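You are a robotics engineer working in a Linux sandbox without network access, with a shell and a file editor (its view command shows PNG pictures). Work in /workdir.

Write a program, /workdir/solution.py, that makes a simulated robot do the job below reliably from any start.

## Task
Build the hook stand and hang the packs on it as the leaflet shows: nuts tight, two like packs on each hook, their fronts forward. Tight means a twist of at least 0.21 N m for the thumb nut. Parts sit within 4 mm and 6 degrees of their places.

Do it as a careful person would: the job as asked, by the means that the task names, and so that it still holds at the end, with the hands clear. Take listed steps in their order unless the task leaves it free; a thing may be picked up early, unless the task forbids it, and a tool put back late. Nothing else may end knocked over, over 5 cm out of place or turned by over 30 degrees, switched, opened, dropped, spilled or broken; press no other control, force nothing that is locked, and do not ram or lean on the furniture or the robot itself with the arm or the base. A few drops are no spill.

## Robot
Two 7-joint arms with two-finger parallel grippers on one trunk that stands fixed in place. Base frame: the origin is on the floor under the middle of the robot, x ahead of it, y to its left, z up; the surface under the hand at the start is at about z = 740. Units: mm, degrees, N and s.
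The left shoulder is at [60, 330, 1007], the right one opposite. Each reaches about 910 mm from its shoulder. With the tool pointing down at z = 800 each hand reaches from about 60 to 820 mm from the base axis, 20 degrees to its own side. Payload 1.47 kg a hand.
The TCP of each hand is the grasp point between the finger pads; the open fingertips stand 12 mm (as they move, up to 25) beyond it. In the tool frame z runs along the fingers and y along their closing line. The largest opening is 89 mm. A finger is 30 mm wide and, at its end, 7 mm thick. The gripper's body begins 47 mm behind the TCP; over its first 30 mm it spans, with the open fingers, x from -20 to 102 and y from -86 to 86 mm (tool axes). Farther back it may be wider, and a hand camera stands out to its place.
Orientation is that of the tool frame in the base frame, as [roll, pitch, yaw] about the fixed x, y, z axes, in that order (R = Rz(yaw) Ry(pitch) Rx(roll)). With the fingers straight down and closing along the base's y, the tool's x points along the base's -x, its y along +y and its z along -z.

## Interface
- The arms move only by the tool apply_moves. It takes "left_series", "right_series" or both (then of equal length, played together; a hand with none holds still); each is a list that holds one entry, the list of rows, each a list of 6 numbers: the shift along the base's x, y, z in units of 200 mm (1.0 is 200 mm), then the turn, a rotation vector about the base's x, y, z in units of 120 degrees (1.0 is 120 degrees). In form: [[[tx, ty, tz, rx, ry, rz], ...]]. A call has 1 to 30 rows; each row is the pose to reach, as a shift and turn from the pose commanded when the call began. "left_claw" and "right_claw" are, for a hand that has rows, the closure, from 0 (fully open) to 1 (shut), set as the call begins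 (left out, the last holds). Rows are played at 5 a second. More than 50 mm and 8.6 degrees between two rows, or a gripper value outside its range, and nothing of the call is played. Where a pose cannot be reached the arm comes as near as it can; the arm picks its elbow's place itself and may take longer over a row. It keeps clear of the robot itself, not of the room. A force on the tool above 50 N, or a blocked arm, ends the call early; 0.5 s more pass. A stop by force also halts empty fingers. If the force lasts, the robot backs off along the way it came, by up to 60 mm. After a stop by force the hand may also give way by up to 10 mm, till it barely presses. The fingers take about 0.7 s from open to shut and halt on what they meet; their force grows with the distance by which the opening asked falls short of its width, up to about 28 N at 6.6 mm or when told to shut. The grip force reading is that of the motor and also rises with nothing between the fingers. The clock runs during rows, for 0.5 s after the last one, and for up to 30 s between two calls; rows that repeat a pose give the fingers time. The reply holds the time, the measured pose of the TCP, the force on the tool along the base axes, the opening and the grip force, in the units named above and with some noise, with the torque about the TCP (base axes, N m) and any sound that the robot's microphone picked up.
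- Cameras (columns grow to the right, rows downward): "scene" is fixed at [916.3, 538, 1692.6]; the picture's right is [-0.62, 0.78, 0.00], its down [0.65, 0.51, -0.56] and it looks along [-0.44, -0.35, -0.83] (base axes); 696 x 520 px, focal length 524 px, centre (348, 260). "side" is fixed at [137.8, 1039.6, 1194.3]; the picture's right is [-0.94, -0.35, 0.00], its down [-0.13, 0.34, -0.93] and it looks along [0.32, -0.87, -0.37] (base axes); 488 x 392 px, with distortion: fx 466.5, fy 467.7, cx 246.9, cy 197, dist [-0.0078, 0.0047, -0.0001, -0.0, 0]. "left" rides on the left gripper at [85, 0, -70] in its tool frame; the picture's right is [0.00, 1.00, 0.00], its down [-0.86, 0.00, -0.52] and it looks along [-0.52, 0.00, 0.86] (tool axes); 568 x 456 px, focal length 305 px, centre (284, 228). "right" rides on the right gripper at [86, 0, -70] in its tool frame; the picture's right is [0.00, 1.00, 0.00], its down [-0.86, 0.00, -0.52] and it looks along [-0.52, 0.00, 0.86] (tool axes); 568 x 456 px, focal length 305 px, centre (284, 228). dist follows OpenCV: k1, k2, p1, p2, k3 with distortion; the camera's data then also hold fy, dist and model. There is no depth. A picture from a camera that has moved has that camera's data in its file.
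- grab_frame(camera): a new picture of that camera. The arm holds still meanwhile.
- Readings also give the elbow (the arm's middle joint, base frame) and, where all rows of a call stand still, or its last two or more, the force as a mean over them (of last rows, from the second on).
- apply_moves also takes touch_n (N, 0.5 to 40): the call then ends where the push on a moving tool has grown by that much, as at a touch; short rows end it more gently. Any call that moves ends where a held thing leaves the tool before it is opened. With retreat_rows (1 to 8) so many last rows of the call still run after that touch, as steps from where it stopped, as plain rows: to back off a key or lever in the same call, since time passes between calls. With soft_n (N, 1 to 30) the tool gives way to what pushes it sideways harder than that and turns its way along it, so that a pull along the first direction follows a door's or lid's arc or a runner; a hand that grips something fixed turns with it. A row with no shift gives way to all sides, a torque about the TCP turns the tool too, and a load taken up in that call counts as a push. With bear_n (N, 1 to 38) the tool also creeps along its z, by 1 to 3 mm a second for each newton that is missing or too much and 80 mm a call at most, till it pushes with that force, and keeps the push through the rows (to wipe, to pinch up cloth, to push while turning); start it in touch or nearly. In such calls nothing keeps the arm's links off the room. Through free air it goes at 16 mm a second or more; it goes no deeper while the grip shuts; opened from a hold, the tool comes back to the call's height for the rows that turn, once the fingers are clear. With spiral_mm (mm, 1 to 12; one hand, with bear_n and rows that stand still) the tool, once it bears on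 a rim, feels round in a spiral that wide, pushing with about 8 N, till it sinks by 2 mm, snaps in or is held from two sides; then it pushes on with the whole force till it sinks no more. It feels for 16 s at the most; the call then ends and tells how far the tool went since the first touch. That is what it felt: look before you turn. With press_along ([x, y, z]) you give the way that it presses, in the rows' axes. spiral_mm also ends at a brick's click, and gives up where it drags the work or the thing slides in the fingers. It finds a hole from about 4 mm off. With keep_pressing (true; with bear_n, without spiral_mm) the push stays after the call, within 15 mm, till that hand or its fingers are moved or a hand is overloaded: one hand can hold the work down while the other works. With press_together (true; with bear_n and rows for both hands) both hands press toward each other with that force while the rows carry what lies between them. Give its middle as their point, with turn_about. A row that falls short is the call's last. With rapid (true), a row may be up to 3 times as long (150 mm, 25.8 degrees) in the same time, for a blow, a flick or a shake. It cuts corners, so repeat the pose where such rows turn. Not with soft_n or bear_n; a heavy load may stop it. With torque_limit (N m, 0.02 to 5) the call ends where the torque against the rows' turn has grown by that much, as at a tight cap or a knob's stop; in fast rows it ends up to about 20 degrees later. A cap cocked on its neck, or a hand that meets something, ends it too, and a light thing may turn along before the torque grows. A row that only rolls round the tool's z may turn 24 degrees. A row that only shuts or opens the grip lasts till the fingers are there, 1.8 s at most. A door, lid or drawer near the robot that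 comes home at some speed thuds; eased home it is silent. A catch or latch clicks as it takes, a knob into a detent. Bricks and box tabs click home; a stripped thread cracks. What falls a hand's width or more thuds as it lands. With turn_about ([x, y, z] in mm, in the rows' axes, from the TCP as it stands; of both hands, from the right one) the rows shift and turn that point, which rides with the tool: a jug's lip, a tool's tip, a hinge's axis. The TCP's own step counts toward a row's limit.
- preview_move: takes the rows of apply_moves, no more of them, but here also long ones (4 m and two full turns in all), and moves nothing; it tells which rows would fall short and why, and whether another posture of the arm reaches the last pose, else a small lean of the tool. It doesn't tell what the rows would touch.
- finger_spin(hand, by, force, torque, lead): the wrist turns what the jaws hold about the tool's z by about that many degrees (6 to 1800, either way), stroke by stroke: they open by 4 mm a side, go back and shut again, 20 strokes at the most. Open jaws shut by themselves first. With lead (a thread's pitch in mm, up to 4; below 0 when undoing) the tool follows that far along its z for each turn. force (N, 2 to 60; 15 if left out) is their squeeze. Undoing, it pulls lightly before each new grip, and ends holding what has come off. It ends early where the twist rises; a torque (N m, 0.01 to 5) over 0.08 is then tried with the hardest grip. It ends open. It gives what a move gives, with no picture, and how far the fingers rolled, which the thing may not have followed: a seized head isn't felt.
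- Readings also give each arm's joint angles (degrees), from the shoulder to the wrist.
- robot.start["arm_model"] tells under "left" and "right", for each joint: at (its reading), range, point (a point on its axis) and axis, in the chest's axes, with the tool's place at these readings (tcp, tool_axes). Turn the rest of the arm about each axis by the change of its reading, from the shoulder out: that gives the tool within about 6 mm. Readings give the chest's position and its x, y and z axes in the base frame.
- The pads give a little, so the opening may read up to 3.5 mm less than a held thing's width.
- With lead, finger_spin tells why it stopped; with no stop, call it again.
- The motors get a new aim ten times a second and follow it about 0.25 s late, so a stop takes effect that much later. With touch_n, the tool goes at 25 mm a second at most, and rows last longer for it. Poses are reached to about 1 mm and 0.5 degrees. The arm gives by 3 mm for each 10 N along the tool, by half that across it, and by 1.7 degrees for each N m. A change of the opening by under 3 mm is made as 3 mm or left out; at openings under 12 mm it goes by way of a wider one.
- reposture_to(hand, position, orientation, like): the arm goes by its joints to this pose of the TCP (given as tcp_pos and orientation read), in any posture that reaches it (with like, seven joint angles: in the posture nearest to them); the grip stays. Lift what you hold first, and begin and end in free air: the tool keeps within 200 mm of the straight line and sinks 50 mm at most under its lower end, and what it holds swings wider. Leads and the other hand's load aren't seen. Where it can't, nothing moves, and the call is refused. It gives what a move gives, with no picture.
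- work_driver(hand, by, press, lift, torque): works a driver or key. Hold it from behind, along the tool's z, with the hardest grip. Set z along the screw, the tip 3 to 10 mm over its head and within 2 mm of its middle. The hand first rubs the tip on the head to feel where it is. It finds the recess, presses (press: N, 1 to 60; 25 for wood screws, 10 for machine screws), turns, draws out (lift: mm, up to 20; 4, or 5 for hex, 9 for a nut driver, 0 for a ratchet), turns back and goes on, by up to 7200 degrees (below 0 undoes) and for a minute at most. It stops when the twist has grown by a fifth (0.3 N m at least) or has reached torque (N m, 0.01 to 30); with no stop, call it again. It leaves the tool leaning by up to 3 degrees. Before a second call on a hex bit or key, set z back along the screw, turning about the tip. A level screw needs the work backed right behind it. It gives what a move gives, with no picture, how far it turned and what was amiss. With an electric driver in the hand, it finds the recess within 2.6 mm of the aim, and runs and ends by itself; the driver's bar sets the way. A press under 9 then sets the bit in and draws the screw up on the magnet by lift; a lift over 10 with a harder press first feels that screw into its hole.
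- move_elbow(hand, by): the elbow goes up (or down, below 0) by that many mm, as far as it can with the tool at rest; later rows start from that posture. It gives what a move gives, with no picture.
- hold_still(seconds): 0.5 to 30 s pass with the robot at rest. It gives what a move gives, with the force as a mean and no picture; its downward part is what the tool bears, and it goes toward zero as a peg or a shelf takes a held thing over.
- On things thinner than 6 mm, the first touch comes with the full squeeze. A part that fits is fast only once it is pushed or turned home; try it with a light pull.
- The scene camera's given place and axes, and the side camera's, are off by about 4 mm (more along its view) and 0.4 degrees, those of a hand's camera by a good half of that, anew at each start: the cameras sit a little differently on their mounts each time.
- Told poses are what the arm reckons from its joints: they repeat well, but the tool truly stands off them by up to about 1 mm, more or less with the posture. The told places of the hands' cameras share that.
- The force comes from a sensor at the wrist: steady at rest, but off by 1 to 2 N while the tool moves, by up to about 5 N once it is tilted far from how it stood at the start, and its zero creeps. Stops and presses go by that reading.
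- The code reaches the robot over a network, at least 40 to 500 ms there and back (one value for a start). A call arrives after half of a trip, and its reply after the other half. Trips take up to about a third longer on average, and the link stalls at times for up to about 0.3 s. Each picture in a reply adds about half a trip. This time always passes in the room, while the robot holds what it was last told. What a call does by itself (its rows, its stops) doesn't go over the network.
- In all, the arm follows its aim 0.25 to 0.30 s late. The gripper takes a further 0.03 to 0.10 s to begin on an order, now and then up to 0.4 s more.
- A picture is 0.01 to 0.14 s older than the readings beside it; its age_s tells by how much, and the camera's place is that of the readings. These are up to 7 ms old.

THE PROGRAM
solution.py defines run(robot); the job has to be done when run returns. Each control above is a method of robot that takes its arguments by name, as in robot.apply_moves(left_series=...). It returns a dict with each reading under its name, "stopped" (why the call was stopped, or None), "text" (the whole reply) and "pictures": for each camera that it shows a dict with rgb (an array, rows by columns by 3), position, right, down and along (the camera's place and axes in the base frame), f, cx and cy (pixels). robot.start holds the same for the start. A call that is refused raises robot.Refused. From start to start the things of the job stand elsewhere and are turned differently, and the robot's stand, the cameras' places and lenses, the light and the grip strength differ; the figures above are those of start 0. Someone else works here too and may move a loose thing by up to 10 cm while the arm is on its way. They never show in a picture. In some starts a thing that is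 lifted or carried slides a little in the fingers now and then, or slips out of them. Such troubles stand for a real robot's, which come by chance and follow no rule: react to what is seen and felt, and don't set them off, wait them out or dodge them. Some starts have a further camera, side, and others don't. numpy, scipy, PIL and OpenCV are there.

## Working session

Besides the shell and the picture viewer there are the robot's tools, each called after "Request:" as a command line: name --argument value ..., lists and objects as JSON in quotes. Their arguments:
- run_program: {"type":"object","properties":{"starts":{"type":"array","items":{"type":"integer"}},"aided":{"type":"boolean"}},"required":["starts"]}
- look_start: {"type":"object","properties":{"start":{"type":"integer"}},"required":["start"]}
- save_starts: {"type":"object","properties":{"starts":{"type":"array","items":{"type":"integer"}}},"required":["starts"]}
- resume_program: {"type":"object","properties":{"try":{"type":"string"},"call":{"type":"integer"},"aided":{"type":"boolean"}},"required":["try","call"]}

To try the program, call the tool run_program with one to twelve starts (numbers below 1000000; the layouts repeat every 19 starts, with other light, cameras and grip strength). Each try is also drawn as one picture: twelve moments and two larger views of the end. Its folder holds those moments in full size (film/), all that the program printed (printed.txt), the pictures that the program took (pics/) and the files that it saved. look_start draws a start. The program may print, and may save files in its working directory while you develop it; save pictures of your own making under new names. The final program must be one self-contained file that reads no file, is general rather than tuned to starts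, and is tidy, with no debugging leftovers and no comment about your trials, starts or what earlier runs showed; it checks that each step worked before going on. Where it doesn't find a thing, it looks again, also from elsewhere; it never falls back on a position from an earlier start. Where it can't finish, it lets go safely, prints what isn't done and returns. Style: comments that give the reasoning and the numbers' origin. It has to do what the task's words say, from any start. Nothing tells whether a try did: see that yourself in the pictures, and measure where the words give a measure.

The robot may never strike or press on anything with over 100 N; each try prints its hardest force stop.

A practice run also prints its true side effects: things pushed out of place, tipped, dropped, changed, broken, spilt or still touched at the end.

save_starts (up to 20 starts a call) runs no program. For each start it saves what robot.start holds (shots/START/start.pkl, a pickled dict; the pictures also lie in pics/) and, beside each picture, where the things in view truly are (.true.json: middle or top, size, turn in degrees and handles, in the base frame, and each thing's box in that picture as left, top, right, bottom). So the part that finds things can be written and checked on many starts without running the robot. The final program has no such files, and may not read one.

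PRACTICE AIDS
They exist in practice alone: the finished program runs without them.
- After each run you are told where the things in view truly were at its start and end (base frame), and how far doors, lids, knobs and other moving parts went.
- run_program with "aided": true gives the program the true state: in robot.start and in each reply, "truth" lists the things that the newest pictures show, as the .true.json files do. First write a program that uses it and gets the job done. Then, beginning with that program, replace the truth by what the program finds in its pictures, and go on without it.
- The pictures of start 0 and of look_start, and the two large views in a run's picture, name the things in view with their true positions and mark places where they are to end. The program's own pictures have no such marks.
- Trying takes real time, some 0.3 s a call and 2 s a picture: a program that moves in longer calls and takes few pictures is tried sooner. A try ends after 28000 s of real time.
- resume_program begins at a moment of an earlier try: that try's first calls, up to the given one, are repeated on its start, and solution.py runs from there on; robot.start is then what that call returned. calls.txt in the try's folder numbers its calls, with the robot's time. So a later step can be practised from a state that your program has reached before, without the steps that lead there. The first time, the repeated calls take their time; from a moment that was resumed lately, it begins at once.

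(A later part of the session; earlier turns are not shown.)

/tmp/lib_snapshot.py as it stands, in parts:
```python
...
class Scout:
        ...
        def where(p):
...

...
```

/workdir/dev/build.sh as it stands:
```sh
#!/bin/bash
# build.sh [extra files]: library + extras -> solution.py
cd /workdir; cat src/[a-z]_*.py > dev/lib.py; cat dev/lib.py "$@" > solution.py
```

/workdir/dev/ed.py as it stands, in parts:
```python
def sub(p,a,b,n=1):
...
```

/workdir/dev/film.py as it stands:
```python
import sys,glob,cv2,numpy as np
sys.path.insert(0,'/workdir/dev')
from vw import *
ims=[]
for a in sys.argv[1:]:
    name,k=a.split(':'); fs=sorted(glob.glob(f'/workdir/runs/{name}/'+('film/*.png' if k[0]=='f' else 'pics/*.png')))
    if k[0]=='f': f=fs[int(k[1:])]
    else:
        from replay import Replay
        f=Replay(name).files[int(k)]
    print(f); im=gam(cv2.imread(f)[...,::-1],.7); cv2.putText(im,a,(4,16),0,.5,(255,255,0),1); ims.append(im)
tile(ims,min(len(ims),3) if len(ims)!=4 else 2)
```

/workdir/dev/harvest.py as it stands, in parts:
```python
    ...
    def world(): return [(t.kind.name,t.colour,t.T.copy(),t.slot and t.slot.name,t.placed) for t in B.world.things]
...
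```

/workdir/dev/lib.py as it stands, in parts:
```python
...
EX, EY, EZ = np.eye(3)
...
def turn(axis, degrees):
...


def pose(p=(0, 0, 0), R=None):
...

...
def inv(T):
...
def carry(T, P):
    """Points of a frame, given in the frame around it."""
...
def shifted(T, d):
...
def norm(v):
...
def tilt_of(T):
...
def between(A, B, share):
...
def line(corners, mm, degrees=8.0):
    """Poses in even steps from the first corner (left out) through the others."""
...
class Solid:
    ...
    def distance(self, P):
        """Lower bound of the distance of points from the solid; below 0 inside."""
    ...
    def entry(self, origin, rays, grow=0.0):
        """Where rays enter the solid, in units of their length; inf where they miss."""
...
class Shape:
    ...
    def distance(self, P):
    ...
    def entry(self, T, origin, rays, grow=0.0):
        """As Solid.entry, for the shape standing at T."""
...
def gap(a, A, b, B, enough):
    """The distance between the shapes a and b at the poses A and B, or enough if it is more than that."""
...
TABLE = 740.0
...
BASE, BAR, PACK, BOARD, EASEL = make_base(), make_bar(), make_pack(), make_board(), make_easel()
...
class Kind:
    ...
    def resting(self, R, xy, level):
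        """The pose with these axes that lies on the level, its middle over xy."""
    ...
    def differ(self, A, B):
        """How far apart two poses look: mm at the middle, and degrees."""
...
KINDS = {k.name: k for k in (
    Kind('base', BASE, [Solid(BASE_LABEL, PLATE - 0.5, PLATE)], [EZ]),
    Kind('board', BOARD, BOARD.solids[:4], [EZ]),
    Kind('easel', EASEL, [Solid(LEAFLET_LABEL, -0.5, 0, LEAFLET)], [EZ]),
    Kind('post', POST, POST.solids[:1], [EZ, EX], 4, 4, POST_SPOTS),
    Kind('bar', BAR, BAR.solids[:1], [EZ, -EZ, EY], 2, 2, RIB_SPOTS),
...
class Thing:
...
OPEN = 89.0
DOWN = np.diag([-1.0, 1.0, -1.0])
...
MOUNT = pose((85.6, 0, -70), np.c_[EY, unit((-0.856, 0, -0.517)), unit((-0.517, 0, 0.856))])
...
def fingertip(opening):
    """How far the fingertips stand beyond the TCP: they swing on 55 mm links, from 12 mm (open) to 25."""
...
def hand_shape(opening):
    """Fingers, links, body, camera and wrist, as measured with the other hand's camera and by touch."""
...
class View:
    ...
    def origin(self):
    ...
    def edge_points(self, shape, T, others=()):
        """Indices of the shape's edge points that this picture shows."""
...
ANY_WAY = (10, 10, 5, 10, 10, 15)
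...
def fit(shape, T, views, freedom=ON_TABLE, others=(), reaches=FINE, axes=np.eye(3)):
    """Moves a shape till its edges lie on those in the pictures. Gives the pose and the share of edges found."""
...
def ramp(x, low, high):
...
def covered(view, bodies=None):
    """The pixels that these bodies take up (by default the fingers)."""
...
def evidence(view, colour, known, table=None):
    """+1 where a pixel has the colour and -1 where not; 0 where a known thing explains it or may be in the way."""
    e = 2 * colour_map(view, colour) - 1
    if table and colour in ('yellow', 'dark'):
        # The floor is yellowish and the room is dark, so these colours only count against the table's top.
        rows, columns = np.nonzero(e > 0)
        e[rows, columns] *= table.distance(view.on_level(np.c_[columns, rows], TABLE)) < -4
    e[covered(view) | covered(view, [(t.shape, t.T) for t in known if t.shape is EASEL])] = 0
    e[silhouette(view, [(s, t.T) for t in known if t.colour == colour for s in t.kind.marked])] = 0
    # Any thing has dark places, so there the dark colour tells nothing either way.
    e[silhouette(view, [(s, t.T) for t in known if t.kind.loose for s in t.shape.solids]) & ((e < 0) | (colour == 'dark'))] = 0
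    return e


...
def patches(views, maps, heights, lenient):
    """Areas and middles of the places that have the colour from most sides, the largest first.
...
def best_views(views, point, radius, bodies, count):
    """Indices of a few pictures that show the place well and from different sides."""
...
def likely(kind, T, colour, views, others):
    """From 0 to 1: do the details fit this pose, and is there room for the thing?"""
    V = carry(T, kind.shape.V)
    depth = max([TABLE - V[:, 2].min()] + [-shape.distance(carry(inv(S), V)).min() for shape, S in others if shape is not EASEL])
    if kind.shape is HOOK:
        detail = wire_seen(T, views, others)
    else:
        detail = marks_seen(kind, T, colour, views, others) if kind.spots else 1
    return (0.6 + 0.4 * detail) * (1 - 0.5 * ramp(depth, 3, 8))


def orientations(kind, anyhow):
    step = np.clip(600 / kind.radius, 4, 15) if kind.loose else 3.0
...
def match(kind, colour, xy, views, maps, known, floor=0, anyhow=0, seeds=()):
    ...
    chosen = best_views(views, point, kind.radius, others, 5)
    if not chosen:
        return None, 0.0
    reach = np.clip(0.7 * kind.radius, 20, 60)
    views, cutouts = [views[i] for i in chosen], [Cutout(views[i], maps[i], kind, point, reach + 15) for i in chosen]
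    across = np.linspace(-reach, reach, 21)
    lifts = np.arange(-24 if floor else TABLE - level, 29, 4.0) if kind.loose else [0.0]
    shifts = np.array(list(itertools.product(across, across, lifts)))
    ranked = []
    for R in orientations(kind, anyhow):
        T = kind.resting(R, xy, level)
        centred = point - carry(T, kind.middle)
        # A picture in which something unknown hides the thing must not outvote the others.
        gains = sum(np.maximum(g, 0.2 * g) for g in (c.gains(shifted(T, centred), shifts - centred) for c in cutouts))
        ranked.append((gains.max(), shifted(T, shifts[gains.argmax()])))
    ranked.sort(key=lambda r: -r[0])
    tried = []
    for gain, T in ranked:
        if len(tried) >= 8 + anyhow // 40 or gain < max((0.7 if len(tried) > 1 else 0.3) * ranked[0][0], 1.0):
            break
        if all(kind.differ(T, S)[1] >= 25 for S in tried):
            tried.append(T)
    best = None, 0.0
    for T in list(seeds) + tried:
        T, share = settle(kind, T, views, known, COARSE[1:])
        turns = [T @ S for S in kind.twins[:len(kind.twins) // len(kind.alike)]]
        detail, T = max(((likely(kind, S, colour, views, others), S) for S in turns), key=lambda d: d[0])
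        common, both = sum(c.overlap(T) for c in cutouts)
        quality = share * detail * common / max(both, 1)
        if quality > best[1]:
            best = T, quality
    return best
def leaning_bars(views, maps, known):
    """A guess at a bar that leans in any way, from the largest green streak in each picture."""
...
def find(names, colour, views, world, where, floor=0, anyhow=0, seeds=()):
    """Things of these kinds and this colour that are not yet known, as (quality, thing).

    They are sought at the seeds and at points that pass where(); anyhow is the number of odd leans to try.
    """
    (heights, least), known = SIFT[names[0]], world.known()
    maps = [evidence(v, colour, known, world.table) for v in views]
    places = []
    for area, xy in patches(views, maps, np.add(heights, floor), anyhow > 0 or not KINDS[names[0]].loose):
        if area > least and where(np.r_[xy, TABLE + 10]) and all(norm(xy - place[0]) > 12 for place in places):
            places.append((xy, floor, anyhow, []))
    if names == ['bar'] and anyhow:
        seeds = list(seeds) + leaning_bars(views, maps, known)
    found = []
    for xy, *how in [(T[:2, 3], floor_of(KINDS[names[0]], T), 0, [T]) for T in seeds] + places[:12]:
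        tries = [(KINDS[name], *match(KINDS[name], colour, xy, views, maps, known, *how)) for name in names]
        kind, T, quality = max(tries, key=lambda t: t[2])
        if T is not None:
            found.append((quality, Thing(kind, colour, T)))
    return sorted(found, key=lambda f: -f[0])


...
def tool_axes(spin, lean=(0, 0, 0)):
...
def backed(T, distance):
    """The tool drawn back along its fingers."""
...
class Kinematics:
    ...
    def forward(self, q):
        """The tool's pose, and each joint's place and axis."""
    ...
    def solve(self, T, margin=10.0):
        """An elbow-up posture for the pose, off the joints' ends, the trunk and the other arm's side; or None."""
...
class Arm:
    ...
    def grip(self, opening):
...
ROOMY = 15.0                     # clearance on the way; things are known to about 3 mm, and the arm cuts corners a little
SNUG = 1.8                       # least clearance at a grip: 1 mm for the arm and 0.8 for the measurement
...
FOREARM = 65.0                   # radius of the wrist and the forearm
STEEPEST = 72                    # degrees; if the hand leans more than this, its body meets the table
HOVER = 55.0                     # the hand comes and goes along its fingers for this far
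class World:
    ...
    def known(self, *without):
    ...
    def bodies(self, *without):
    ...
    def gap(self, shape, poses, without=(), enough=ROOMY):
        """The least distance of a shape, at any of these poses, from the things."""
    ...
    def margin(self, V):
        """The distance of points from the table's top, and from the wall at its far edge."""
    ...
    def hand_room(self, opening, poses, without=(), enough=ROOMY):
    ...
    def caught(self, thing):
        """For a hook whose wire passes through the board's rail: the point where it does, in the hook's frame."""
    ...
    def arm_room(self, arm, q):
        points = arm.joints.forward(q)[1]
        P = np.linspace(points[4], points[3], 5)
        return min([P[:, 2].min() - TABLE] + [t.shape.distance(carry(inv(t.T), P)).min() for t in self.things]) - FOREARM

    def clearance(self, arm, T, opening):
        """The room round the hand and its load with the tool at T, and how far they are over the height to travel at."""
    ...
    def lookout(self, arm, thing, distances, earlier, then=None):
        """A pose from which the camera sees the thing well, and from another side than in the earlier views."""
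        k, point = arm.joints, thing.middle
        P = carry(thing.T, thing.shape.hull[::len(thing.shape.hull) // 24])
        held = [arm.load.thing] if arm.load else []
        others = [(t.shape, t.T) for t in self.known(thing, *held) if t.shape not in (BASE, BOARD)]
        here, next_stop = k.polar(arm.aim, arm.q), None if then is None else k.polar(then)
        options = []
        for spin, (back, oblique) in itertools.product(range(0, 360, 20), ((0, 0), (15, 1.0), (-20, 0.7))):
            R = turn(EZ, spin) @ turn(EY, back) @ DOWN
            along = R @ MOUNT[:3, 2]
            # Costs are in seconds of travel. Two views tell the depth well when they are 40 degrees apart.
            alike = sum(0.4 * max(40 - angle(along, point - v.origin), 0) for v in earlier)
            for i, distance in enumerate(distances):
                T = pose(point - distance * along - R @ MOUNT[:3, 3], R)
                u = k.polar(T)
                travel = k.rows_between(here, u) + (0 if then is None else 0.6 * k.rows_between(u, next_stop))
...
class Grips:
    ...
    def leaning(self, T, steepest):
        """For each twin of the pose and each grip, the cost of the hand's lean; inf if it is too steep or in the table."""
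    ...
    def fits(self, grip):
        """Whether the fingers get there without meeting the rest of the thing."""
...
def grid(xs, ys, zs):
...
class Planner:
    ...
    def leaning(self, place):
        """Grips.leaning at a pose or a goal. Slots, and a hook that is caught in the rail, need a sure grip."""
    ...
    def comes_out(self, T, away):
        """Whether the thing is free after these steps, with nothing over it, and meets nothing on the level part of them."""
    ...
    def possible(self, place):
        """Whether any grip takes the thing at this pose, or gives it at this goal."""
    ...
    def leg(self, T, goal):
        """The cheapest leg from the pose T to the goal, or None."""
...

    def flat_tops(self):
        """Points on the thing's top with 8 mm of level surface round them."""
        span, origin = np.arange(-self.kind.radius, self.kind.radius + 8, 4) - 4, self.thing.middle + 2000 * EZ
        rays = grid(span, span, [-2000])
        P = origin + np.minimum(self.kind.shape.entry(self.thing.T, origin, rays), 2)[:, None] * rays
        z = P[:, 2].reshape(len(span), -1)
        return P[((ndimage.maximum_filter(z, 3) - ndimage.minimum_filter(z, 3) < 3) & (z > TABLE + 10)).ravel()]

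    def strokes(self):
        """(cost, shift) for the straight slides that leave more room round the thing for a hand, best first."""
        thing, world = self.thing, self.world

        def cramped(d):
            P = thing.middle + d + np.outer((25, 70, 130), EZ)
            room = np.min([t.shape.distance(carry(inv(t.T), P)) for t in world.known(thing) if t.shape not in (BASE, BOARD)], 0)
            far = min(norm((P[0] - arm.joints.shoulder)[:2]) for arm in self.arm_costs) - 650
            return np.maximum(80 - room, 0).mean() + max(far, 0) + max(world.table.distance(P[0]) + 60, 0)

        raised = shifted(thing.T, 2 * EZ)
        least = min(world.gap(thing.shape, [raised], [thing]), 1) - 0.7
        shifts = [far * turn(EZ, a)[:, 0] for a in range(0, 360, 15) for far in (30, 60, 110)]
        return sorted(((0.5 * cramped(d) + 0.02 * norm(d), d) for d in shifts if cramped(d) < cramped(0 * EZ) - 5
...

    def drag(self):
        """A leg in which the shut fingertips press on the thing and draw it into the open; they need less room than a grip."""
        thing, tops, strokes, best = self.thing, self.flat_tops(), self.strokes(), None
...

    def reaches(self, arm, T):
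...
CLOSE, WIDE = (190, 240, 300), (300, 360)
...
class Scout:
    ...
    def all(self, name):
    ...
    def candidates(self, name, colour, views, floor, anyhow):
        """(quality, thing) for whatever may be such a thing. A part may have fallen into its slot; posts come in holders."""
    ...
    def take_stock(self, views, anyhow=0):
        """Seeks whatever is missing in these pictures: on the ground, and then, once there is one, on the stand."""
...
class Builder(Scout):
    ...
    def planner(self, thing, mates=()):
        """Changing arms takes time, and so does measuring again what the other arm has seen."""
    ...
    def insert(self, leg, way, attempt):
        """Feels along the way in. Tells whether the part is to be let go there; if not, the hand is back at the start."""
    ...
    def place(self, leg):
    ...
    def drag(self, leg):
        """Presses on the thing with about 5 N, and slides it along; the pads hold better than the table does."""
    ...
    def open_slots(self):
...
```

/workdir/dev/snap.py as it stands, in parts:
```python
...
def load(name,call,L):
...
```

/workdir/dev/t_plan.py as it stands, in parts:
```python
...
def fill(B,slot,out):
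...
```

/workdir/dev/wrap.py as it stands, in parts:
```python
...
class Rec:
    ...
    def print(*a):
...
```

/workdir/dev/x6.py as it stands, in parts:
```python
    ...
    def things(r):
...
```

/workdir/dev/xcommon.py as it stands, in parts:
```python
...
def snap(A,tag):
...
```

```bash
cd /workdir; cp -r src /tmp/src030; cat dev/ed.py; cat > /tmp/e.py <<'E'
import sys; sys.path.insert(0,'dev'); from ed import *
sub(D,"""    e[covered(view) | covered(view, [(t.shape, t.T) for t in known if t.shape is EASEL])] = 0
""","""    e[covered(view)] = 0
""")
sub(D,"""    V = carry(T, kind.shape.V)
    depth = max([TABLE - V[:, 2].min()] + [-shape.distance(carry(inv(S), V)).min() for shape, S in others if shape is not EASEL])
""","""    V, middle = carry(T, kind.shape.V), carry(T, [kind.middle])
    # The easel is not solid, and a thing's end may lie under it.
    depths = [-shape.distance(carry(inv(S), middle if shape is EASEL else V)).min() for shape, S in others]
""")
sub(D,"(1 - 0.5 * ramp(depth, 3, 8))\n\n\ndef orientations","(1 - 0.5 * ramp(max([TABLE - V[:, 2].min()] + depths), 3, 8))\n\n\ndef orientations")
between(D,"    ranked = []\n    for R in orientations","    best = None, 0.0\n","""
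    def laid(R):
        T = kind.resting(R, xy, level)
        centred = point - carry(T, kind.middle)
        # A picture in which something unknown hides the thing must not outvote the others.
        gains = sum(np.maximum(g, 0.2 * g) for g in (c.gains(shifted(T, centred), shifts - centred) for c in cutouts))
        return gains.max(), shifted(T, shifts[gains.argmax()])

    def honed(gain, T):
        for step, axis in itertools.product((12, 12, 6), np.eye(3)):
            gain, T = max([(gain, T)] + [laid(T[:3, :3] @ turn(axis, a)) for a in (-step, step)], key=lambda r: r[0])
        return T

    ranked, tried = sorted(map(laid, orientations(kind, anyhow)), key=lambda r: -r[0]), []
    for gain, T in ranked:
        if len(tried) >= 8 + anyhow // 40 or gain < max((0.7 if len(tried) > 1 else 0.3) * ranked[0][0], 1.0):
            break
        if all(kind.differ(T, S)[1] >= 25 for _, S in tried):
            tried.append((gain, T))
    # The odd leans are some 25 degrees apart, which is too coarse for the edges to be caught.
    tried = [T for _, T in tried] + [honed(*guess) for guess in tried[:6] if anyhow]
""")
between(D,"    maps = [evidence(v, colour, known, world.table) for v in views]\n    places = []","    found = []\n    for xy, *how","""    maps = [evidence(v, colour, known, world.table) for v in views]
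    # The leaflet is printed in the parts' colours, so it is blanked out, except to find what leans against it.
    easels = [(t.shape, t.T) for t in known if t.shape is EASEL]
    blanked = [e * ~covered(v, easels) for v, e in zip(views, maps)]
    spots, places = patches(views, blanked, np.add(heights, floor), anyhow > 0 or not KINDS[names[0]].loose), []
    for _, E in easels if anyhow and not floor else ():
        near = [(area, carry(inv(E), np.r_[xy, TABLE])) for area, xy in patches(views, maps, heights, False)]
        spots[1:1] = [(area, carry(E, (x, min(y, -20), 0))[:2]) for area, (x, y, _) in near if abs(x) < 230 and abs(y) < 60][:2]
    for area, xy in spots:
        if area > least and where(np.r_[xy, TABLE + 10]) and all(norm(xy - place[0]) > 12 for place in places):
            places.append((xy, floor, anyhow, []))
    if names == ['bar'] and anyhow:
        seeds = list(seeds) + leaning_bars(views, blanked, known)
""")
E
python3 /tmp/e.py; bash dev/build.sh; sed -n '/^def match(/,/^def leaning_bars/p' src/d_find.py | sed -n 10,50p; cat > /tmp/t.py <<'E'
import sys,time; sys.path.insert(0,'/workdir/dev')
import snap, lib as L
from lib import *
np.set_printoptions(suppress=True,precision=1,linewidth=200)
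B,vs=snap.load('030_start392',543,L)
for views in (vs[119:122],vs[119:123],vs[119:125],vs[125:143],vs[143:146],vs[143:149]):
    t0=time.time(); print(len(views),[(round(float(q),2),carry(t.T,PACK.middle),round(tilt_of(t.T))) for q,t in B.candidates('pack','pink',views,0,300)[:3]],round(time.time()-t0,1))
E
python3 /tmp/t.py
```

```text
def sub(p,a,b,n=1):
    s=open(p).read(); assert s.count(a)>=1,(p,a); open(p,'w').write(s.replace(a,b) if n==0 else s.replace(a,b,n))
def between(p,a,b,new):
    s=open(p).read(); i=s.index(a); j=s.index(b,i) if b else len(s); open(p,'w').write(s[:i]+new+s[j:])
A,B,C,D,E,F,G,H=['/workdir/src/'+n+'.py' for n in 'a_geom b_parts c_fit d_find e_arm f_plan g_scout h_build'.split()]
    views, cutouts = [views[i] for i in chosen], [Cutout(views[i], maps[i], kind, point, reach + 15) for i in chosen]
    across = np.linspace(-reach, reach, 21)
    lifts = np.arange(-24 if floor else TABLE - level, 29, 4.0) if kind.loose else [0.0]
    shifts = np.array(list(itertools.product(across, across, lifts)))

    def laid(R):
        T = kind.resting(R, xy, level)
        centred = point - carry(T, kind.middle)
        # A picture in which something unknown hides the thing must not outvote the others.
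        gains = sum(np.maximum(g, 0.2 * g) for g in (c.gains(shifted(T, centred), shifts - centred) for c in cutouts))
        return gains.max(), shifted(T, shifts[gains.argmax()])

    def honed(gain, T):
        for step, axis in itertools.product((12, 12, 6), np.eye(3)):
            gain, T = max([(gain, T)] + [laid(T[:3, :3] @ turn(axis, a)) for a in (-step, step)], key=lambda r: r[0])
        return T

    ranked, tried = sorted(map(laid, orientations(kind, anyhow)), key=lambda r: -r[0]), []
    for gain, T in ranked:
        if len(tried) >= 8 + anyhow // 40 or gain < max((0.7 if len(tried) > 1 else 0.3) * ranked[0][0], 1.0):
            break
        if all(kind.differ(T, S)[1] >= 25 for _, S in tried):
            tried.append((gain, T))
    # The odd leans are some 25 degrees apart, which is too coarse for the edges to be caught.
    tried = [T for _, T in tried] + [honed(*guess) for guess in tried[:6] if anyhow]
    best = None, 0.0
    for T in list(seeds) + tried:
        T, share = settle(kind, T, views, known, COARSE[1:])
        turns = [T @ S for S in kind.twins[:len(kind.twins) // len(kind.alike)]]
        detail, T = max(((likely(kind, S, colour, views, others), S) for S in turns), key=lambda d: d[0])
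        common, both = sum(c.overlap(T) for c in cutouts)
        quality = share * detail * common / max(both, 1)
        if quality > best[1]:
            best = T, quality
    return best


def leaning_bars(views, maps, known):
3 [(0.22, array([ 829.3, -130.5,  785.6]), 55), (0.16, array([ 839.2, -131.8,  794.5]), 91), (0.12, array([ 830.7, -131.8,  791.7]), 27)] 13.5
4 [(0.79, array([ 838.6, -116.7,  774.9]), 57), (0.1, array([ 826.4, -121.7,  788. ]), 88), (0.1, array([ 826.4, -121.7,  788. ]), 88)] 15.6
6 [(0.84, array([ 838.5, -116.7,  774.8]), 57), (0.14, array([ 826.5, -121.9,  788.9]), 86), (0.13, array([ 826.6, -121.9,  789. ]), 86)] 21.9
18 [(0.83, array([ 838.6, -117.2,  775.6]), 57), (0.82, array([ 838.6, -117.3,  775.5]), 57), (0.81, array([ 838.6, -117.2,  775.8]), 57)] 18.5
3 [(0.42, array([ 802.2, -117. ,  816.3]), 97), (0.37, array([772.9, -97.9, 823.8]), 93), (0.36, array([ 826.5, -102.4,  859. ]), 4)] 1.6
6 [(0.42, array([ 802.2, -117. ,  816.3]), 97), (0.37, array([772.9, -97.9, 823.8]), 93), (0.36, array([ 826.5, -102.4,  859. ]), 4)] 1.7
```

```bash
cd /workdir; cat > /tmp/t.py <<'E'
import sys,time; sys.path.insert(0,'/workdir/dev')
import snap, lib as L
from lib import *
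np.set_printoptions(suppress=True,precision=1,linewidth=200)
B,vs=snap.load('030_start392',543,L); others=B.world.bodies()
for views in (vs[119:122],vs[143:146],vs[141:161],vs[161:164],vs[161:167]):
    print([(v.name[0],v.origin.round()) for v in views[:4]])
    for q,t in B.candidates('pack','pink',views,0,300)[:3]:
        ch=best_views(views,t.middle,t.kind.radius,others,5)
        print('  ',round(float(q),2),carry(t.T,PACK.middle),round(tilt_of(t.T)),[len(views[i].edge_points(PACK,t.T,others)) for i in ch], round(float(fit(PACK,t.T,[views[i] for i in ch],ANY_WAY,others,(2,))[1]),2) if ch else 0)
E
python3 /tmp/t.py; cat dev/t_regress.py | head -40; cat dev/t_plan.py
```

```text
[('r', array([ 654., -379., 1004.])), ('r', array([ 579.,   42., 1003.])), ('r', array([ 515., -138., 1004.]))]
   0.22 [ 829.3 -130.5  785.6] 55 [221, 254] 0.4
   0.16 [ 839.2 -131.8  794.5] 91 [250, 173, 106] 0.33
   0.12 [ 830.7 -131.8  791.7] 27 [294, 230] 0.34
[('l', array([ 217.,  220., 1119.])), ('l', array([ 586.,  302., 1120.])), ('l', array([ 350.,  316., 1119.]))]
   0.42 [ 802.2 -117.   816.3] 97 [] 0
   0.37 [772.9 -97.9 823.8] 93 [] 0
   0.36 [ 826.5 -102.4  859. ] 4 [] 0
[('l', array([ 609.,  214., 1120.])), ('l', array([ 391.,  213., 1120.])), ('l', array([ 217.,  220., 1119.])), ('l', array([ 586.,  302., 1120.]))]
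   0.83 [ 838.7 -117.4  775.4] 58 [135, 274, 274, 183] 0.89
   0.78 [ 838.6 -117.3  775.6] 57 [149, 274, 274, 184] 0.88
   0.2 [ 820.8 -101.8  790.8] 88 [242, 281, 281] 0.34
[('r', array([ 701., -360., 1003.])), ('r', array([ 577.,  -22., 1005.])), ('r', array([ 560., -118., 1005.]))]
   0.81 [ 839.5 -117.3  773.6] 58 [246, 229] 0.86
   0.8 [ 839.6 -117.1  773.8] 57 [248, 231] 0.86
   0.3 [ 834.6 -115.8  777.8] 65 [250, 237, 146] 0.61
[('r', array([ 701., -360., 1003.])), ('r', array([ 577.,  -22., 1005.])), ('r', array([ 560., -118., 1005.])), ('r', array([ 218., -223., 1118.]))]
   0.8 [ 839.6 -117.   773.8] 57 [247, 231] 0.86
   0.3 [ 834.6 -115.8  777.8] 65 [250, 237, 146, 9] 0.61
   0.12 [ 823.8 -149.6  805.7] 28 [294, 242, 125] 0.33
"""harvested locate and judge cases of packs and bars, with the present code"""
import sys; sys.path.insert(0,'/workdir/dev')
from harvest import *
import lib as L
from lib import *
import glob,os
L.print=lambda *a:None
for f in sorted(glob.glob('/workdir/dev/cases/*.pkl')):
    name=os.path.basename(f)[:-4]
    if name<'016': continue
    C=Cases(name,L); ev=[]
    for c in C.cases:
        if c['what'] not in('locate','judge','remeasure') or c['thing'] is None or 'T' not in c: continue
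        kind=c['world'][c['thing']][0]
        if kind not in('pack','bar'): continue
        B=C.builder(c); t=B.world.things[c['thing']]; vs=[C.view(B,i) for i in c['views']]
        if kind=='pack':
            e=front_seen(c['T'],vs,B.world.bodies(t)); ev.append(e)
            if e<-.1: print(name,c['what'],c['views'],t,c.get('slot'),round(e,2),'pinned' if t.slot and t.slot.pinned else '',[round(front_seen(c['T'],[v],B.world.bodies(t)),2) for v in vs])
        elif c['what']=='locate':
            try: B.locate(t,vs)
            except Trouble: print(name,'bar lost',c['views']); continue
            if t.kind.differ(t.T,c['T'])[0]>1: print(name,'bar',c['views'],t.T[:3,3].round(),'was',c['T'][:3,3].round())
    print(name,len(ev),'untold',sum(abs(e)<.3 for e in ev),flush=True)
C=Cases('024_start207',L)
for c in C.of('stock')[2:]:
    B=C.builder(c); vs=[C.view(B,i) for i in c['views']]; import time; t0=time.time()
    r=B.candidates('bar','green',vs,0,300); print(c['views'][0],len(vs),[(round(q,2),t.middle.round(),t.T[2,:3].round(2)) for q,t in r[:2]],round(time.time()-t0,1))
B.take_stock(vs,300); slot=B.slots[2]; B.active=B.arms[0]
for a in B.arms: a.aim=a.T=a.parking
leg=B.choose(slot); print(leg.arm.name,leg.thing,getattr(leg.goal,'name','spot'),leg.cost,leg.grip.G[:3,3],leg.away)
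import os; os.environ['OMP_NUM_THREADS']=os.environ['OPENBLAS_NUM_THREADS']='1'
import sys,pickle,time; sys.path.insert(0,'/workdir/dev')
from lib import *
def builder(s):
    w=pickle.load(open(f'/workdir/dev/world{s}.pkl','rb'))
    class R: start=w['start']
    B=Builder(R); B.world.things=[Thing(KINDS[n],c,T) for n,c,T in w['things']]; B.world.table=Solid(w['table'],-1e4,1e4)
    B.base=B.all('base')[0]; B.slots=leaflet_steps(B.base); B.active=B.arms[0]
    for a in B.arms: a.aim=a.T=a.parking; a.q=a.joints.solve(a.T)
    return B
def tilts(leg):
    a,b=leg.thing.T@leg.before@leg.grip.G,leg.goal.poses()[-1]@leg.after@leg.grip.G
    return f"{angle(a[:3,2],-EZ):.0f}/{angle(b[:3,2],-EZ):.0f}"
def fill(B,slot,out):
    for k in range(5):
        t0=time.time()
        try: leg=B.choose(slot)
        except Trouble: out.append(f'FAIL:{slot.name}({time.time()-t0:.0f}s)'); return False
        dt=time.time()-t0; tl=tilts(leg)
        out.append(f"{leg.arm.name[0].upper()}{leg.thing.kind.name[0] if leg.thing.shape is not POST else 'o'}{'' if leg.goal is slot else '>spot'+'^'*(leg.goal.spare>0)}{leg.cost:.0f}"+('' if tl=='0/0' else f'[{tl}]')+(f'({dt:.0f}s)' if dt>1.5 else ''))
        B.active=leg.arm; leg.thing.T=leg.goal.poses()[-1] if leg.goal.mates else leg.goal.T; leg.thing.seen_by=leg.arm
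        for m in leg.goal.mates: m.thing.seen_by=leg.arm
        if leg.goal is slot: slot.thing=leg.thing; leg.thing.slot=slot; leg.thing.placed=True; return True
    out.append('LOOP:'+slot.name); return False
if __name__=='__main__':
    for s in map(int,sys.argv[1:]):
        B=builder(s); out=[]
        for slot in B.slots:
            if not fill(B,slot,out): break
        print(s,' '.join(out),flush=True)
```

```bash
cd /workdir; cat > /tmp/e.py <<'E'
import sys; sys.path.insert(0,'dev'); from ed import *
sub(D,"""        quality = share * detail * common / max(both, 1)
""","""        # A picture of a whole part has 100 edge points or more; a few of them fit anywhere.
        seen = ramp(sum(len(v.edge_points(kind.shape, T, others)) for v in views), 30, 110)
        quality = seen * share * detail * common / max(both, 1)
""")
sub(F,"""        points = arm.joints.forward(q)[1]
        P = np.linspace(points[4], points[3], 5)
""","""        _, points, axes = arm.joints.forward(q)
        P = np.vstack([np.linspace(points[4] - bulge * axes[5], points[3], 5) for bulge in (0, BULGE)])
""")
sub(F,"""STEEPEST = 72 ""","""BULGE = 58.0                     # the wrist's housing stands out by so much more on one side, along the sixth joint
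STEEPEST = 72 """)
E
python3 /tmp/e.py; bash dev/build.sh; cp dev/lib.py /tmp/lib_new.py; cat > /tmp/t.py <<'E'
import sys,time; sys.path.insert(0,'/workdir/dev')
import snap, lib as L
from lib import *
from t_plan import fill
np.set_printoptions(suppress=True,precision=1,linewidth=200)
B,vs=snap.load('030_start392',543,L); others=B.world.bodies()
print([round(float(q),2) for q,t in B.candidates('pack','pink',vs[143:146],0,300)[:3]])
B.take_stock(vs[119:123],300); t=[t for t in B.all('pack') if t.colour=='pink' and not t.slot][0]; print(t.middle)
for a in B.arms:
    print(a.name,[None if T is None else T[:3,3] for T in [B.world.lookout(a,t,CLOSE,[])]])
for name,call in (('030_start392',543),('030_start390',400),('030_start393',644)):
    if call!=543: B,vs=snap.load(name,call,L)
    out=[]; fill(B,B.open_slots()[0],out); print(name,out)
E
(python3 /tmp/t.py & python3 dev/t_plan.py 9 12 17 18 10 3 > /tmp/plan_new.txt; wait); cat /tmp/plan_new.txt
```

```text
[0.34, 0.25, 0.19]
[ 838.6 -116.7  774.9]
left [None]
right [None]
030_start392 ['FAIL:front pink pack(1s)']
030_start390 ['Lh>spot20[15/15](4s)', 'Rh12']
030_start393 ['Lp>spot33[45/45](7s)', 'Lp6[0/1]']
9 Lo7 Lo3 Lb5 Rn12 Ln>spot^34[60/30] Ln1 Lh6(2s) Lh6 Lh6 Lh11 Rp14[7/9] Rp8[0/1] Rp8[0/1] Rp>spot7[7/8](5s) Rp7[8/9] Rp4[0/1] Rp7[0/1] Rp7[0/1] Rp13[7/6]
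12 Lo22[45/45](30s) Lo3 Lb12[15/15] Ln>spot5 Rn11 Ln10 Rh13[2/0](5s) Rh8[7/8](2s) Rh11[15/15](2s) Lh15 Rp18[0/1](2s) Rp18[8/6](3s) Rp7[0/1] Rp16[0/1](2s) Rp6[7/6] Rp>spot3(4s) Rp8[8/6] Rp11[7/6] Rp>spot5[1/0](7s) Rp9[8/6]
17 Lo5 Lo4 Lb5 Ln4 Ln>spot5 Rn12 Rh8 Lh13(2s) Lh7[8/8](2s) Lh>spot6(3s) Lh2 Lp11[8/9] Lp6[0/1] Lp6[0/1] Rp16[8/9] Rp6[0/1] Rp8[0/1] Rp7[0/1] Rp9[8/9]
18 Lo11[23/22](8s) Lo3 Lb5 Ln>spot5 Rn11 Rn>spot10 Rn3 Rh7 Rh6 Rh10[7/8] Lh12 Rp12[8/9] Rp6[0/1] Rp6[0/1] Rp10[8/9](2s) Rp5[0/1] Rp6[0/1] Rp7[0/1] Rp>spot3(5s) Rp3[0/1]
10 Lo5 Lo10[22/23](3s) Lb5 Ln4 Ln>spot5 Rn11 Rh8 Lh12 Lh6 Rh>spot17[15/15](3s) Rh4 Rp7[8/9] Rp8[0/1](4s) Rp8[0/1] Rp9[8/9] Rp5[0/1] Rp21[38/39](4s) Rp6[0/1] Rp5[0/1]
3 Lo5 Lo3 Lb5 Ln6 Ln12 Lh5 Lh5 Lh6 Lh6 Rp14[8/9] Rp8[0/1] Rp9[0/1] Rp11[8/9] Rp4[0/1] Rp5[0/1] Rp11[7/6] Rp6[0/1]
```

```bash
cd /workdir; cat > /tmp/t.py <<'E'
import sys,time,collections; sys.path.insert(0,'/workdir/dev')
import snap, lib as L
from lib import *
np.set_printoptions(suppress=True,precision=1,linewidth=200)
B,vs=snap.load('030_start392',543,L); W=B.world
R=turn(EZ,104)@turn(EX,57); t=Thing(KINDS['pack'],'pink',pose(np.array([838.6,-116.7,775.])-R@PACK.middle,R)); W.things.append(t)
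P=carry(t.T,t.shape.hull[::len(t.shape.hull)//24]); others=[(x.shape,x.T) for x in W.known(t) if x.shape not in (BASE,BOARD)]
for arm in B.arms:
  for back in (-35,-20,0,15,30):
    for d in (190,240,300,360):
        c=collections.Counter(); ok=[]
        for spin in range(0,360,20):
            R=turn(EZ,spin)@turn(EY,back)@DOWN; T=pose(t.middle-d*R@MOUNT[:3,2]-R@MOUNT[:3,3],R)
            q=arm.joints.solve(T,14)
            if q is None: c['reach']+=1; continue
            if W.arm_room(arm,q)<5: c['arm']+=1; continue
            room,h=W.clearance(arm,T,OPEN)
            if room<ROOMY or h<-5: c['room']+=1; continue
            o=carry(T,MOUNT[:3,3]); ok.append((spin,round(float(np.mean(np.any([s.entry(S,o,P-o)<.97 for s,S in others],0))),1)))
        if ok or len(c)>1: print(arm.name,back,d,dict(c),ok)
p=B.planner(t); lean=p.leaning(t.T)
for arm in B.arms:
    c=collections.Counter()
    for i in np.flatnonzero(np.isfinite(lean[0])):
        g=p.grips.all[i]; tool=t.T@g.G
        if p.room(g.width+7,[tool])<SNUG: c['room']+=1; continue
        q=arm.joints.solve(tool)
        if q is None: c['reach']+=1; c['reach0']+=arm.joints.solve(tool,2) is not None; continue
        if W.arm_room(arm,q)<0: c['arm']+=1; print('arm',round(W.arm_room(arm,q)),g.G[:3,3],tool[:3,2]) if c['arm']<5 else 0; continue
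        c['posture']+=1
        if c['posture']<6: print(g.G[:3,3],tool[:3,2],tool[:3,0],p.room(g.width+7,line([backed(tool,70),tool],15)),p.comes_out(t.T,[42*EZ]),p.grips.fits(g),arm.joints.solve(backed(tool,55),6) is not None,arm.joints.solve(shifted(tool,42*EZ),6) is not None)
    print(arm.name,c)
print(p.possible(B.open_slots()[0]),p.possible(t.T),p.strokes()[:3],len(p.flat_tops()))
E
python3 /tmp/t.py
```

```text
left -35 190 {'reach': 16, 'room': 2} []
left -35 240 {'room': 4, 'reach': 14} []
left -35 300 {'room': 4, 'reach': 14} []
left -35 360 {'room': 3, 'reach': 14} [(300, 0.0)]
left -20 360 {'reach': 16} [(0, 0.5), (300, 0.0)]
right -35 190 {'room': 4, 'reach': 14} []
right -35 240 {'room': 5, 'reach': 13} []
right -35 300 {'room': 6, 'reach': 12} []
right -35 360 {'room': 3, 'reach': 12} [(20, 1.0), (40, 0.5), (60, 0.0)]
right -20 190 {'room': 3, 'reach': 15} []
right -20 240 {'room': 4, 'reach': 14} []
right -20 300 {'room': 4, 'reach': 14} []
right -20 360 {'reach': 14} [(0, 0.5), (40, 0.4), (60, 0.0), (340, 0.2)]
right 30 190 {'reach': 13, 'room': 5} []
right 30 240 {'reach': 14} [(160, 0.0), (180, 0.0), (200, 0.0), (220, 0.0)]
right 30 300 {'reach': 14} [(160, 0.0), (180, 0.0), (200, 0.0), (220, 0.0)]
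right 30 360 {'reach': 15} [(180, 0.0), (200, 0.0), (220, 0.0)]
left Counter({'room': 994})
right Counter({'room': 994})
True False [(np.float64(82.55668675932078), array([-15.,  26.,   0.]))] 0
```

```bash
cd /workdir; cat > /tmp/t.py <<'E'
import sys,time,collections; sys.path.insert(0,'/workdir/dev')
import snap, lib as L
from lib import *
np.set_printoptions(suppress=True,precision=1,linewidth=200)
B,vs=snap.load('030_start392',543,L); W=B.world
R=turn(EZ,104)@turn(EX,57); t=Thing(KINDS['pack'],'pink',pose(np.array([838.6,-116.7,775.])-R@PACK.middle,R)); W.things.append(t)
p=B.planner(t); lean=p.leaning(t.T); print(W.table.V[:4,:2])
n=0
for i in np.argsort(lean[0]+p.grips.costs)[:150:10]:
    g=p.grips.all[i]; tool=t.T@g.G; hand=hand_shape(g.width+7)[0]
    print(g.G[:3,3],tool[:3,3],tool[:3,2],round(W.margin(carry(tool,hand.V))),sorted((round(gap(hand,tool,x.shape,x.T,20)),str(x)) for x in W.known(t))[:2])
E
python3 /tmp/t.py; python3 dev/film.py 030_start392:f9 030_start392:f11
```

```text
[[ 381.  517.]
 [ 381. -692.]
 [1086. -692.]
 [1086.  517.]]
[ 0.   5.7 70.7] [ 853.  -113.1  791.4] [ 0.1  0.  -1. ] 30 [(-8, 'easel'), (-1, 'hook')]
[ 0.   6.4 69.2] [ 851.5 -113.5  791.2] [ 0.2  0.  -1. ] 28 [(-22, 'easel'), (16, 'hook')]
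[ 0.   7.9 71.5] [ 852.5 -113.2  793.8] [ 0.2  0.  -1. ] 30 [(-22, 'easel'), (17, 'hook')]
[ 0.   6.2 79. ] [ 859.6 -111.5  796.4] [-0.3 -0.1 -0.9] 32 [(-67, 'easel'), (20, 'bar')]
[ 0.   2.2 79. ] [ 861.7 -110.9  793. ] [-0.3 -0.1 -0.9] 28 [(-68, 'easel'), (20, 'bar')]
[ 0.  12.3 62.3] [ 842.7 -115.7  792.4] [-0.2 -0.1 -1. ] 29 [(-52, 'easel'), (20, 'bar')]
[ 0.  22.8 63.2] [ 837.9 -116.9  801.7] [ 0.1  0.  -1. ] 40 [(-7, 'hook'), (11, 'easel')]
[ 0.   2.  81.4] [ 863.7 -110.4  794.2] [-0.5 -0.1 -0.8] 28 [(-55, 'easel'), (20, 'bar')]
[ 0.  13.5 75.2] [ 852.6 -113.2  800.4] [ 0.1  0.  -1. ] 39 [(-32, 'easel'), (20, 'bar')]
[ 0.   7.2 62.9] [ 845.9 -114.9  788.5] [ 0.6  0.2 -0.8] 23 [(-23, 'hook'), (-5, 'pink pack')]
[ 0.   9.5 75.2] [ 854.7 -112.7  797.1] [ 0.1  0.  -1. ] 35 [(-6, 'easel'), (-5, 'hook')]
[ 0.   0.6 79.3] [ 862.8 -110.7  791.8] [ 0.1  0.  -1. ] 30 [(-46, 'easel'), (20, 'bar')]
[ 0.  10.6 62. ] [ 843.4 -115.5  790.8] [ 0.1  0.  -1. ] 29 [(-6, 'hook'), (1, 'easel')]
[ 0.  14.7 72.7] [ 849.9 -113.9  800.1] [ 0.2  0.  -1. ] 37 [(-6, 'hook'), (-2, 'easel')]
[ 0.  10.1 79.6] [ 858.  -111.9  800. ] [-0.2 -0.1 -1. ] 36 [(-61, 'easel'), (20, 'bar')]
/workdir/runs/030_start392/film/09_2062s.png
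/workdir/runs/030_start392/film/11_2934s.png
```

View /tmp/a.png

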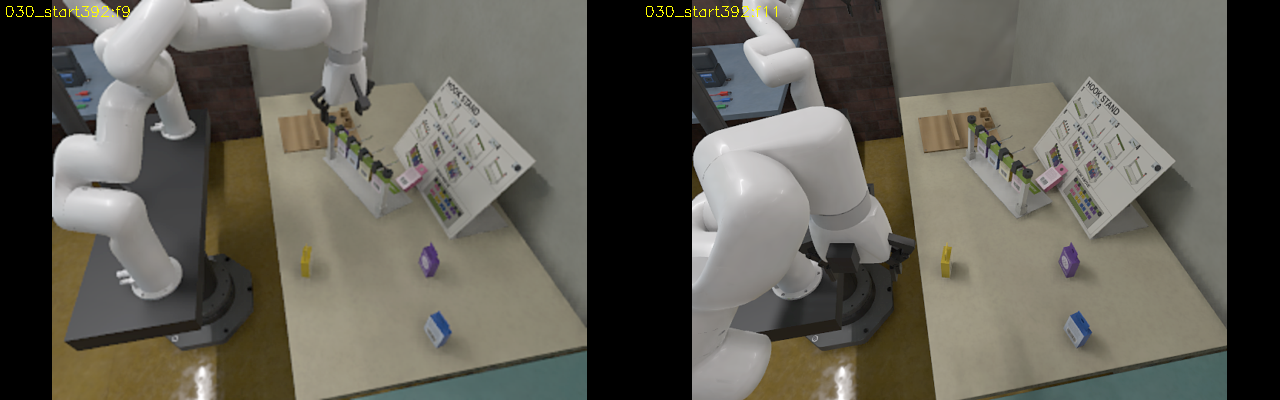

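```bash
cd /workdir; cat > /tmp/e.py <<'E'
import sys; sys.path.insert(0,'dev'); from ed import *
sub(F,"((0, 0), (15, 1.0), (-20, 0.7))):","((0, 0), (15, 1.0), (-20, 0.7), (30, 5.0))):")
between(F,"    def flat_tops(self):","    def strokes(self):",'''    def flat_tops(self):
        """Points on the thing's top with 8 mm of level surface round them; or else of one that slopes by up to 40 degrees."""
        span, origin = np.arange(-self.kind.radius, self.kind.radius + 8, 4) - 4, self.thing.middle + 2000 * EZ
        rays = grid(span, span, [-2000])
        P = origin + np.minimum(self.kind.shape.entry(self.thing.T, origin, rays), 2)[:, None] * rays
        z = P[:, 2].reshape(len(span), -1)
        rise = np.where(z > TABLE + 10, ndimage.maximum_filter(z, 3) - ndimage.minimum_filter(z, 3), np.inf).ravel()
        return P[rise < (3 if rise.min() < 3 else 8)]

''')
between(F,"        raised = shifted(thing.T, 2 * EZ)\n        least","    def drag(self):",'''        raised, found = shifted(thing.T, 2 * EZ), []
        least = min(world.gap(thing.shape, [raised], [thing]), 1) - 0.7
        for d in (far * turn(EZ, a)[:, 0] for a in range(0, 360, 15) for far in (30, 60, 110)):
            # A thing that grazes another one is turned aside by it, which will do if nothing else does.
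            graze = least - world.gap(thing.shape, line([raised, shifted(raised, d)], 8), [thing], least)
            if graze < 2.9 and cramped(d) < cramped(0 * EZ) - 5:
                found.append((0.5 * cramped(d) + 0.02 * norm(d) + 10 * (graze > 0), d))
        return sorted(found, key=lambda s: s[0])

''')
E
python3 /tmp/e.py; bash dev/build.sh; grep -n "^def gap" -A22 src/a_geom.py; cat > /tmp/t.py <<'E'
import sys,time,collections; sys.path.insert(0,'/workdir/dev')
import snap, lib as L
from lib import *
from t_plan import fill
np.set_printoptions(suppress=True,precision=1,linewidth=200)
B,vs=snap.load('030_start392',543,L); W=B.world
R=turn(EZ,104)@turn(EX,57); t=Thing(KINDS['pack'],'pink',pose(np.array([838.6,-116.7,775.])-R@PACK.middle,R)); W.things.append(t)
p=B.planner(t); print(len(p.flat_tops()),p.strokes()[:8])
raised=shifted(t.T,2*EZ)
for a in (90,105,120,225,240,255,270,285):
    print(a,[[(round(float(min(gap(PACK,S,x.shape,x.T,20) for S in line([raised,shifted(raised,f*turn(EZ,a)[:,0])],8))),1),str(x)) for x in (B.base,B.all('easel')[0])] for f in (30,60,110)])
t0=time.time(); leg=p.drag(); print(time.time()-t0, leg and (leg.arm.name,leg.cost,(t.T@leg.grip.G)[:3],leg.away))
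out=[]; fill(B,B.open_slots()[0],out); print(out,t.middle)
E
python3 /tmp/t.py
```

```text
210:def gap(a, A, b, B, enough):
211-    """The distance between the shapes a and b at the poses A and B, or enough if it is more than that."""
212-    M = inv(B) @ A
213-    if norm(carry(M, a.middle) - b.middle) < a.radius + b.radius + enough:
214-        for one, other, M in ((a, b, M), (b, a, inv(M))):
215-            P, near = carry(M, one.hull), max(enough, 0)
216-            P = P[((P > other.low - near) & (P < other.high + near)).all(1)]
217-            if len(P):
218-                enough = min(enough, other.distance(P).min())
219-    return enough
220-
221-
222-def lowest(shape, T):
223-    return (shape.V @ T[2, :3]).min() + T[2, 3]
193 [(np.float64(92.55668675932078), array([-15.,  26.,   0.]))]
90 [[(6.0, 'base'), (-0.8, 'easel')], [(6.0, 'base'), (-2.8, 'easel')], [(6.1, 'base'), (-6.3, 'easel')]]
105 [[(4.1, 'base'), (2.4, 'easel')], [(4.1, 'base'), (2.4, 'easel')], [(4.1, 'base'), (2.5, 'easel')]]
120 [[(0.8, 'base'), (4.1, 'easel')], [(-3.4, 'base'), (4.1, 'easel')], [(-3.6, 'base'), (4.2, 'easel')]]
225 [[(-3.6, 'base'), (6.2, 'easel')], [(-3.6, 'base'), (6.2, 'easel')], [(-3.5, 'base'), (6.4, 'easel')]]
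240 [[(-3.7, 'base'), (4.9, 'easel')], [(-3.7, 'base'), (4.9, 'easel')], [(-3.6, 'base'), (5.1, 'easel')]]
255 [[(-3.6, 'base'), (3.4, 'easel')], [(-3.6, 'base'), (3.4, 'easel')], [(-3.7, 'base'), (3.5, 'easel')]]
270 [[(-3.0, 'base'), (1.8, 'easel')], [(-3.6, 'base'), (1.8, 'easel')], [(-3.6, 'base'), (1.8, 'easel')]]
285 [[(2.8, 'base'), (-3.5, 'easel')], [(1.7, 'base'), (-8.2, 'easel')], [(2.1, 'base'), (-16.1, 'easel')]]
10.111707925796509 None
['FAIL:front pink pack(8s)'] [ 838.6 -116.7  775. ]
```

```bash
cd /workdir; cat > /tmp/e.py <<'E'
import sys; sys.path.insert(0,'dev'); from ed import *
sub(F,"for a in range(0, 360, 15) for far in (30, 60, 110)):","for a in np.arange(0, 360, 7.5) for far in (30, 60, 110)):")
E
python3 /tmp/e.py; bash dev/build.sh; cat > /tmp/t.py <<'E'
import sys,time,collections; sys.path.insert(0,'/workdir/dev')
import snap, lib as L
from lib import *
from t_plan import fill
np.set_printoptions(suppress=True,precision=1,linewidth=200)
B,vs=snap.load('030_start392',543,L); W=B.world
R=turn(EZ,104)@turn(EX,57); t=Thing(KINDS['pack'],'pink',pose(np.array([838.6,-116.7,775.])-R@PACK.middle,R)); W.things.append(t)
p=B.planner(t); print(len(p.flat_tops()),p.strokes()[:8])
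t0=time.time(); leg=p.drag(); print(time.time()-t0, leg and (leg.arm.name,leg.cost,(t.T@leg.grip.G)[:3],leg.away))
out=[]; fill(B,B.open_slots()[0],out); print(out,t.middle)
E
python3 /tmp/t.py
```

```text
193 [(np.float64(91.06625575669908), array([-18.3,  23.8,   0. ])), (np.float64(92.07831712107956), array([-42.1, 101.6,   0. ])), (np.float64(92.55668675932078), array([-15.,  26.,   0.])), (np.float64(93.90623688443988), array([-23. ,  55.4,   0. ])), (np.float64(95.06829852285514), array([-11.5,  27.7,   0. ]))]
7.765197515487671 None
['FAIL:front pink pack(9s)'] [ 838.6 -116.7  775. ]
```

```bash
cd /workdir; cat > /tmp/t.py <<'E'
import sys,time,collections; sys.path.insert(0,'/workdir/dev')
import snap, lib as L
from lib import *
from t_plan import fill
np.set_printoptions(suppress=True,precision=1,linewidth=200)
B,vs=snap.load('030_start392',543,L); W=B.world
R=turn(EZ,104)@turn(EX,57); t=Thing(KINDS['pack'],'pink',pose(np.array([838.6,-116.7,775.])-R@PACK.middle,R)); W.things.append(t)
p=B.planner(t)
for a,f in ((277.5,30),(277.5,60),(277.5,110),(270,110),(255,110),(112.5,110),(105,110)):
    t0=time.time(); d=f*turn(EZ,a)[:,0]; print(a,f,p.possible(shifted(t.T,d)),round(time.time()-t0,1))
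p.strokes=lambda:[(0,f*turn(EZ,277.5)[:,0]) for f in (110,60)]
t0=time.time(); leg=p.drag(); print(time.time()-t0, leg and (leg.arm.name,leg.cost,(t.T@leg.grip.G)[:3],leg.away))
E
python3 /tmp/t.py
```

```text
277.5 30 False 0.4
277.5 60 False 0.5
277.5 110 True 0.2
270 110 True 0.1
255 110 True 0.1
112.5 110 False 0.7
105 110 False 0.8
7.229074716567993 None
```

```bash
cd /workdir; cat > /tmp/t.py <<'E'
import sys,time,collections; sys.path.insert(0,'/workdir/dev')
import snap, lib as L
from lib import *
np.set_printoptions(suppress=True,precision=1,linewidth=200)
B,vs=snap.load('030_start392',543,L); W=B.world
R=turn(EZ,104)@turn(EX,57); t=Thing(KINDS['pack'],'pink',pose(np.array([838.6,-116.7,775.])-R@PACK.middle,R)); W.things.append(t)
self=B.planner(t); thing=t; tops=self.flat_tops(); d=110*turn(EZ,277.5)[:,0]; arm=B.arms[1]; c=collections.Counter()
corners = grid((-15, 15), (-7, 7), [fingertip(0)])
for tilt, bearing, roll, bold in itertools.product((0, 15, 30, 45, 60, 70), range(0, 360, 20), range(0, 360, 45), (0, 0.5, 2)):
    R = turn(EZ, bearing) @ turn(EY, tilt) @ tool_axes(roll)
    toward = tops - thing.middle
    point = tops[np.argmin(norm(toward[:, :2]) - bold * toward @ turn(EZ, bearing)[:, 0] * 2)]
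    heights = corners @ R[2]
    tool = pose(point - R @ corners[heights < heights.min() + 1].mean(0), R)
    over = shifted(tool, 12 * EZ); coming = line([backed(over, 130), over], 15)
    if self.room(0,[tool])<3: c['room']+=1; continue
    if W.hand_room(0, coming[::-1], (), 4) < 3: c['coming']+=1; continue
    ends=[coming[0], tool, shifted(tool, d), shifted(coming[4], d)]
    r=[self.reaches(arm,T) for T in ends]; rr=self.room(0, line(ends[1:], 12))
    c[(*r,bool(rr>=3))]+=1
    if r[1]: print(tilt,bearing,roll,bold,point,r,round(rr,1),[arm.joints.solve(T,6) is not None for T in ends])
print(c)
E
python3 /tmp/t.py | tail -30
```

```text
45 260 225 2 [ 809.8 -145.5  765.3] [np.True_, np.True_, False, False] 5.2 [True, True, False, False]
Counter({'room': 2127, (False, False, False, False, True): 238, (False, False, False, False, False): 151, 'coming': 66, (False, False, False, np.True_, False): 4, (np.True_, False, False, False, True): 3, (np.True_, False, False, False, False): 2, (np.True_, np.True_, False, False, True): 1})
```

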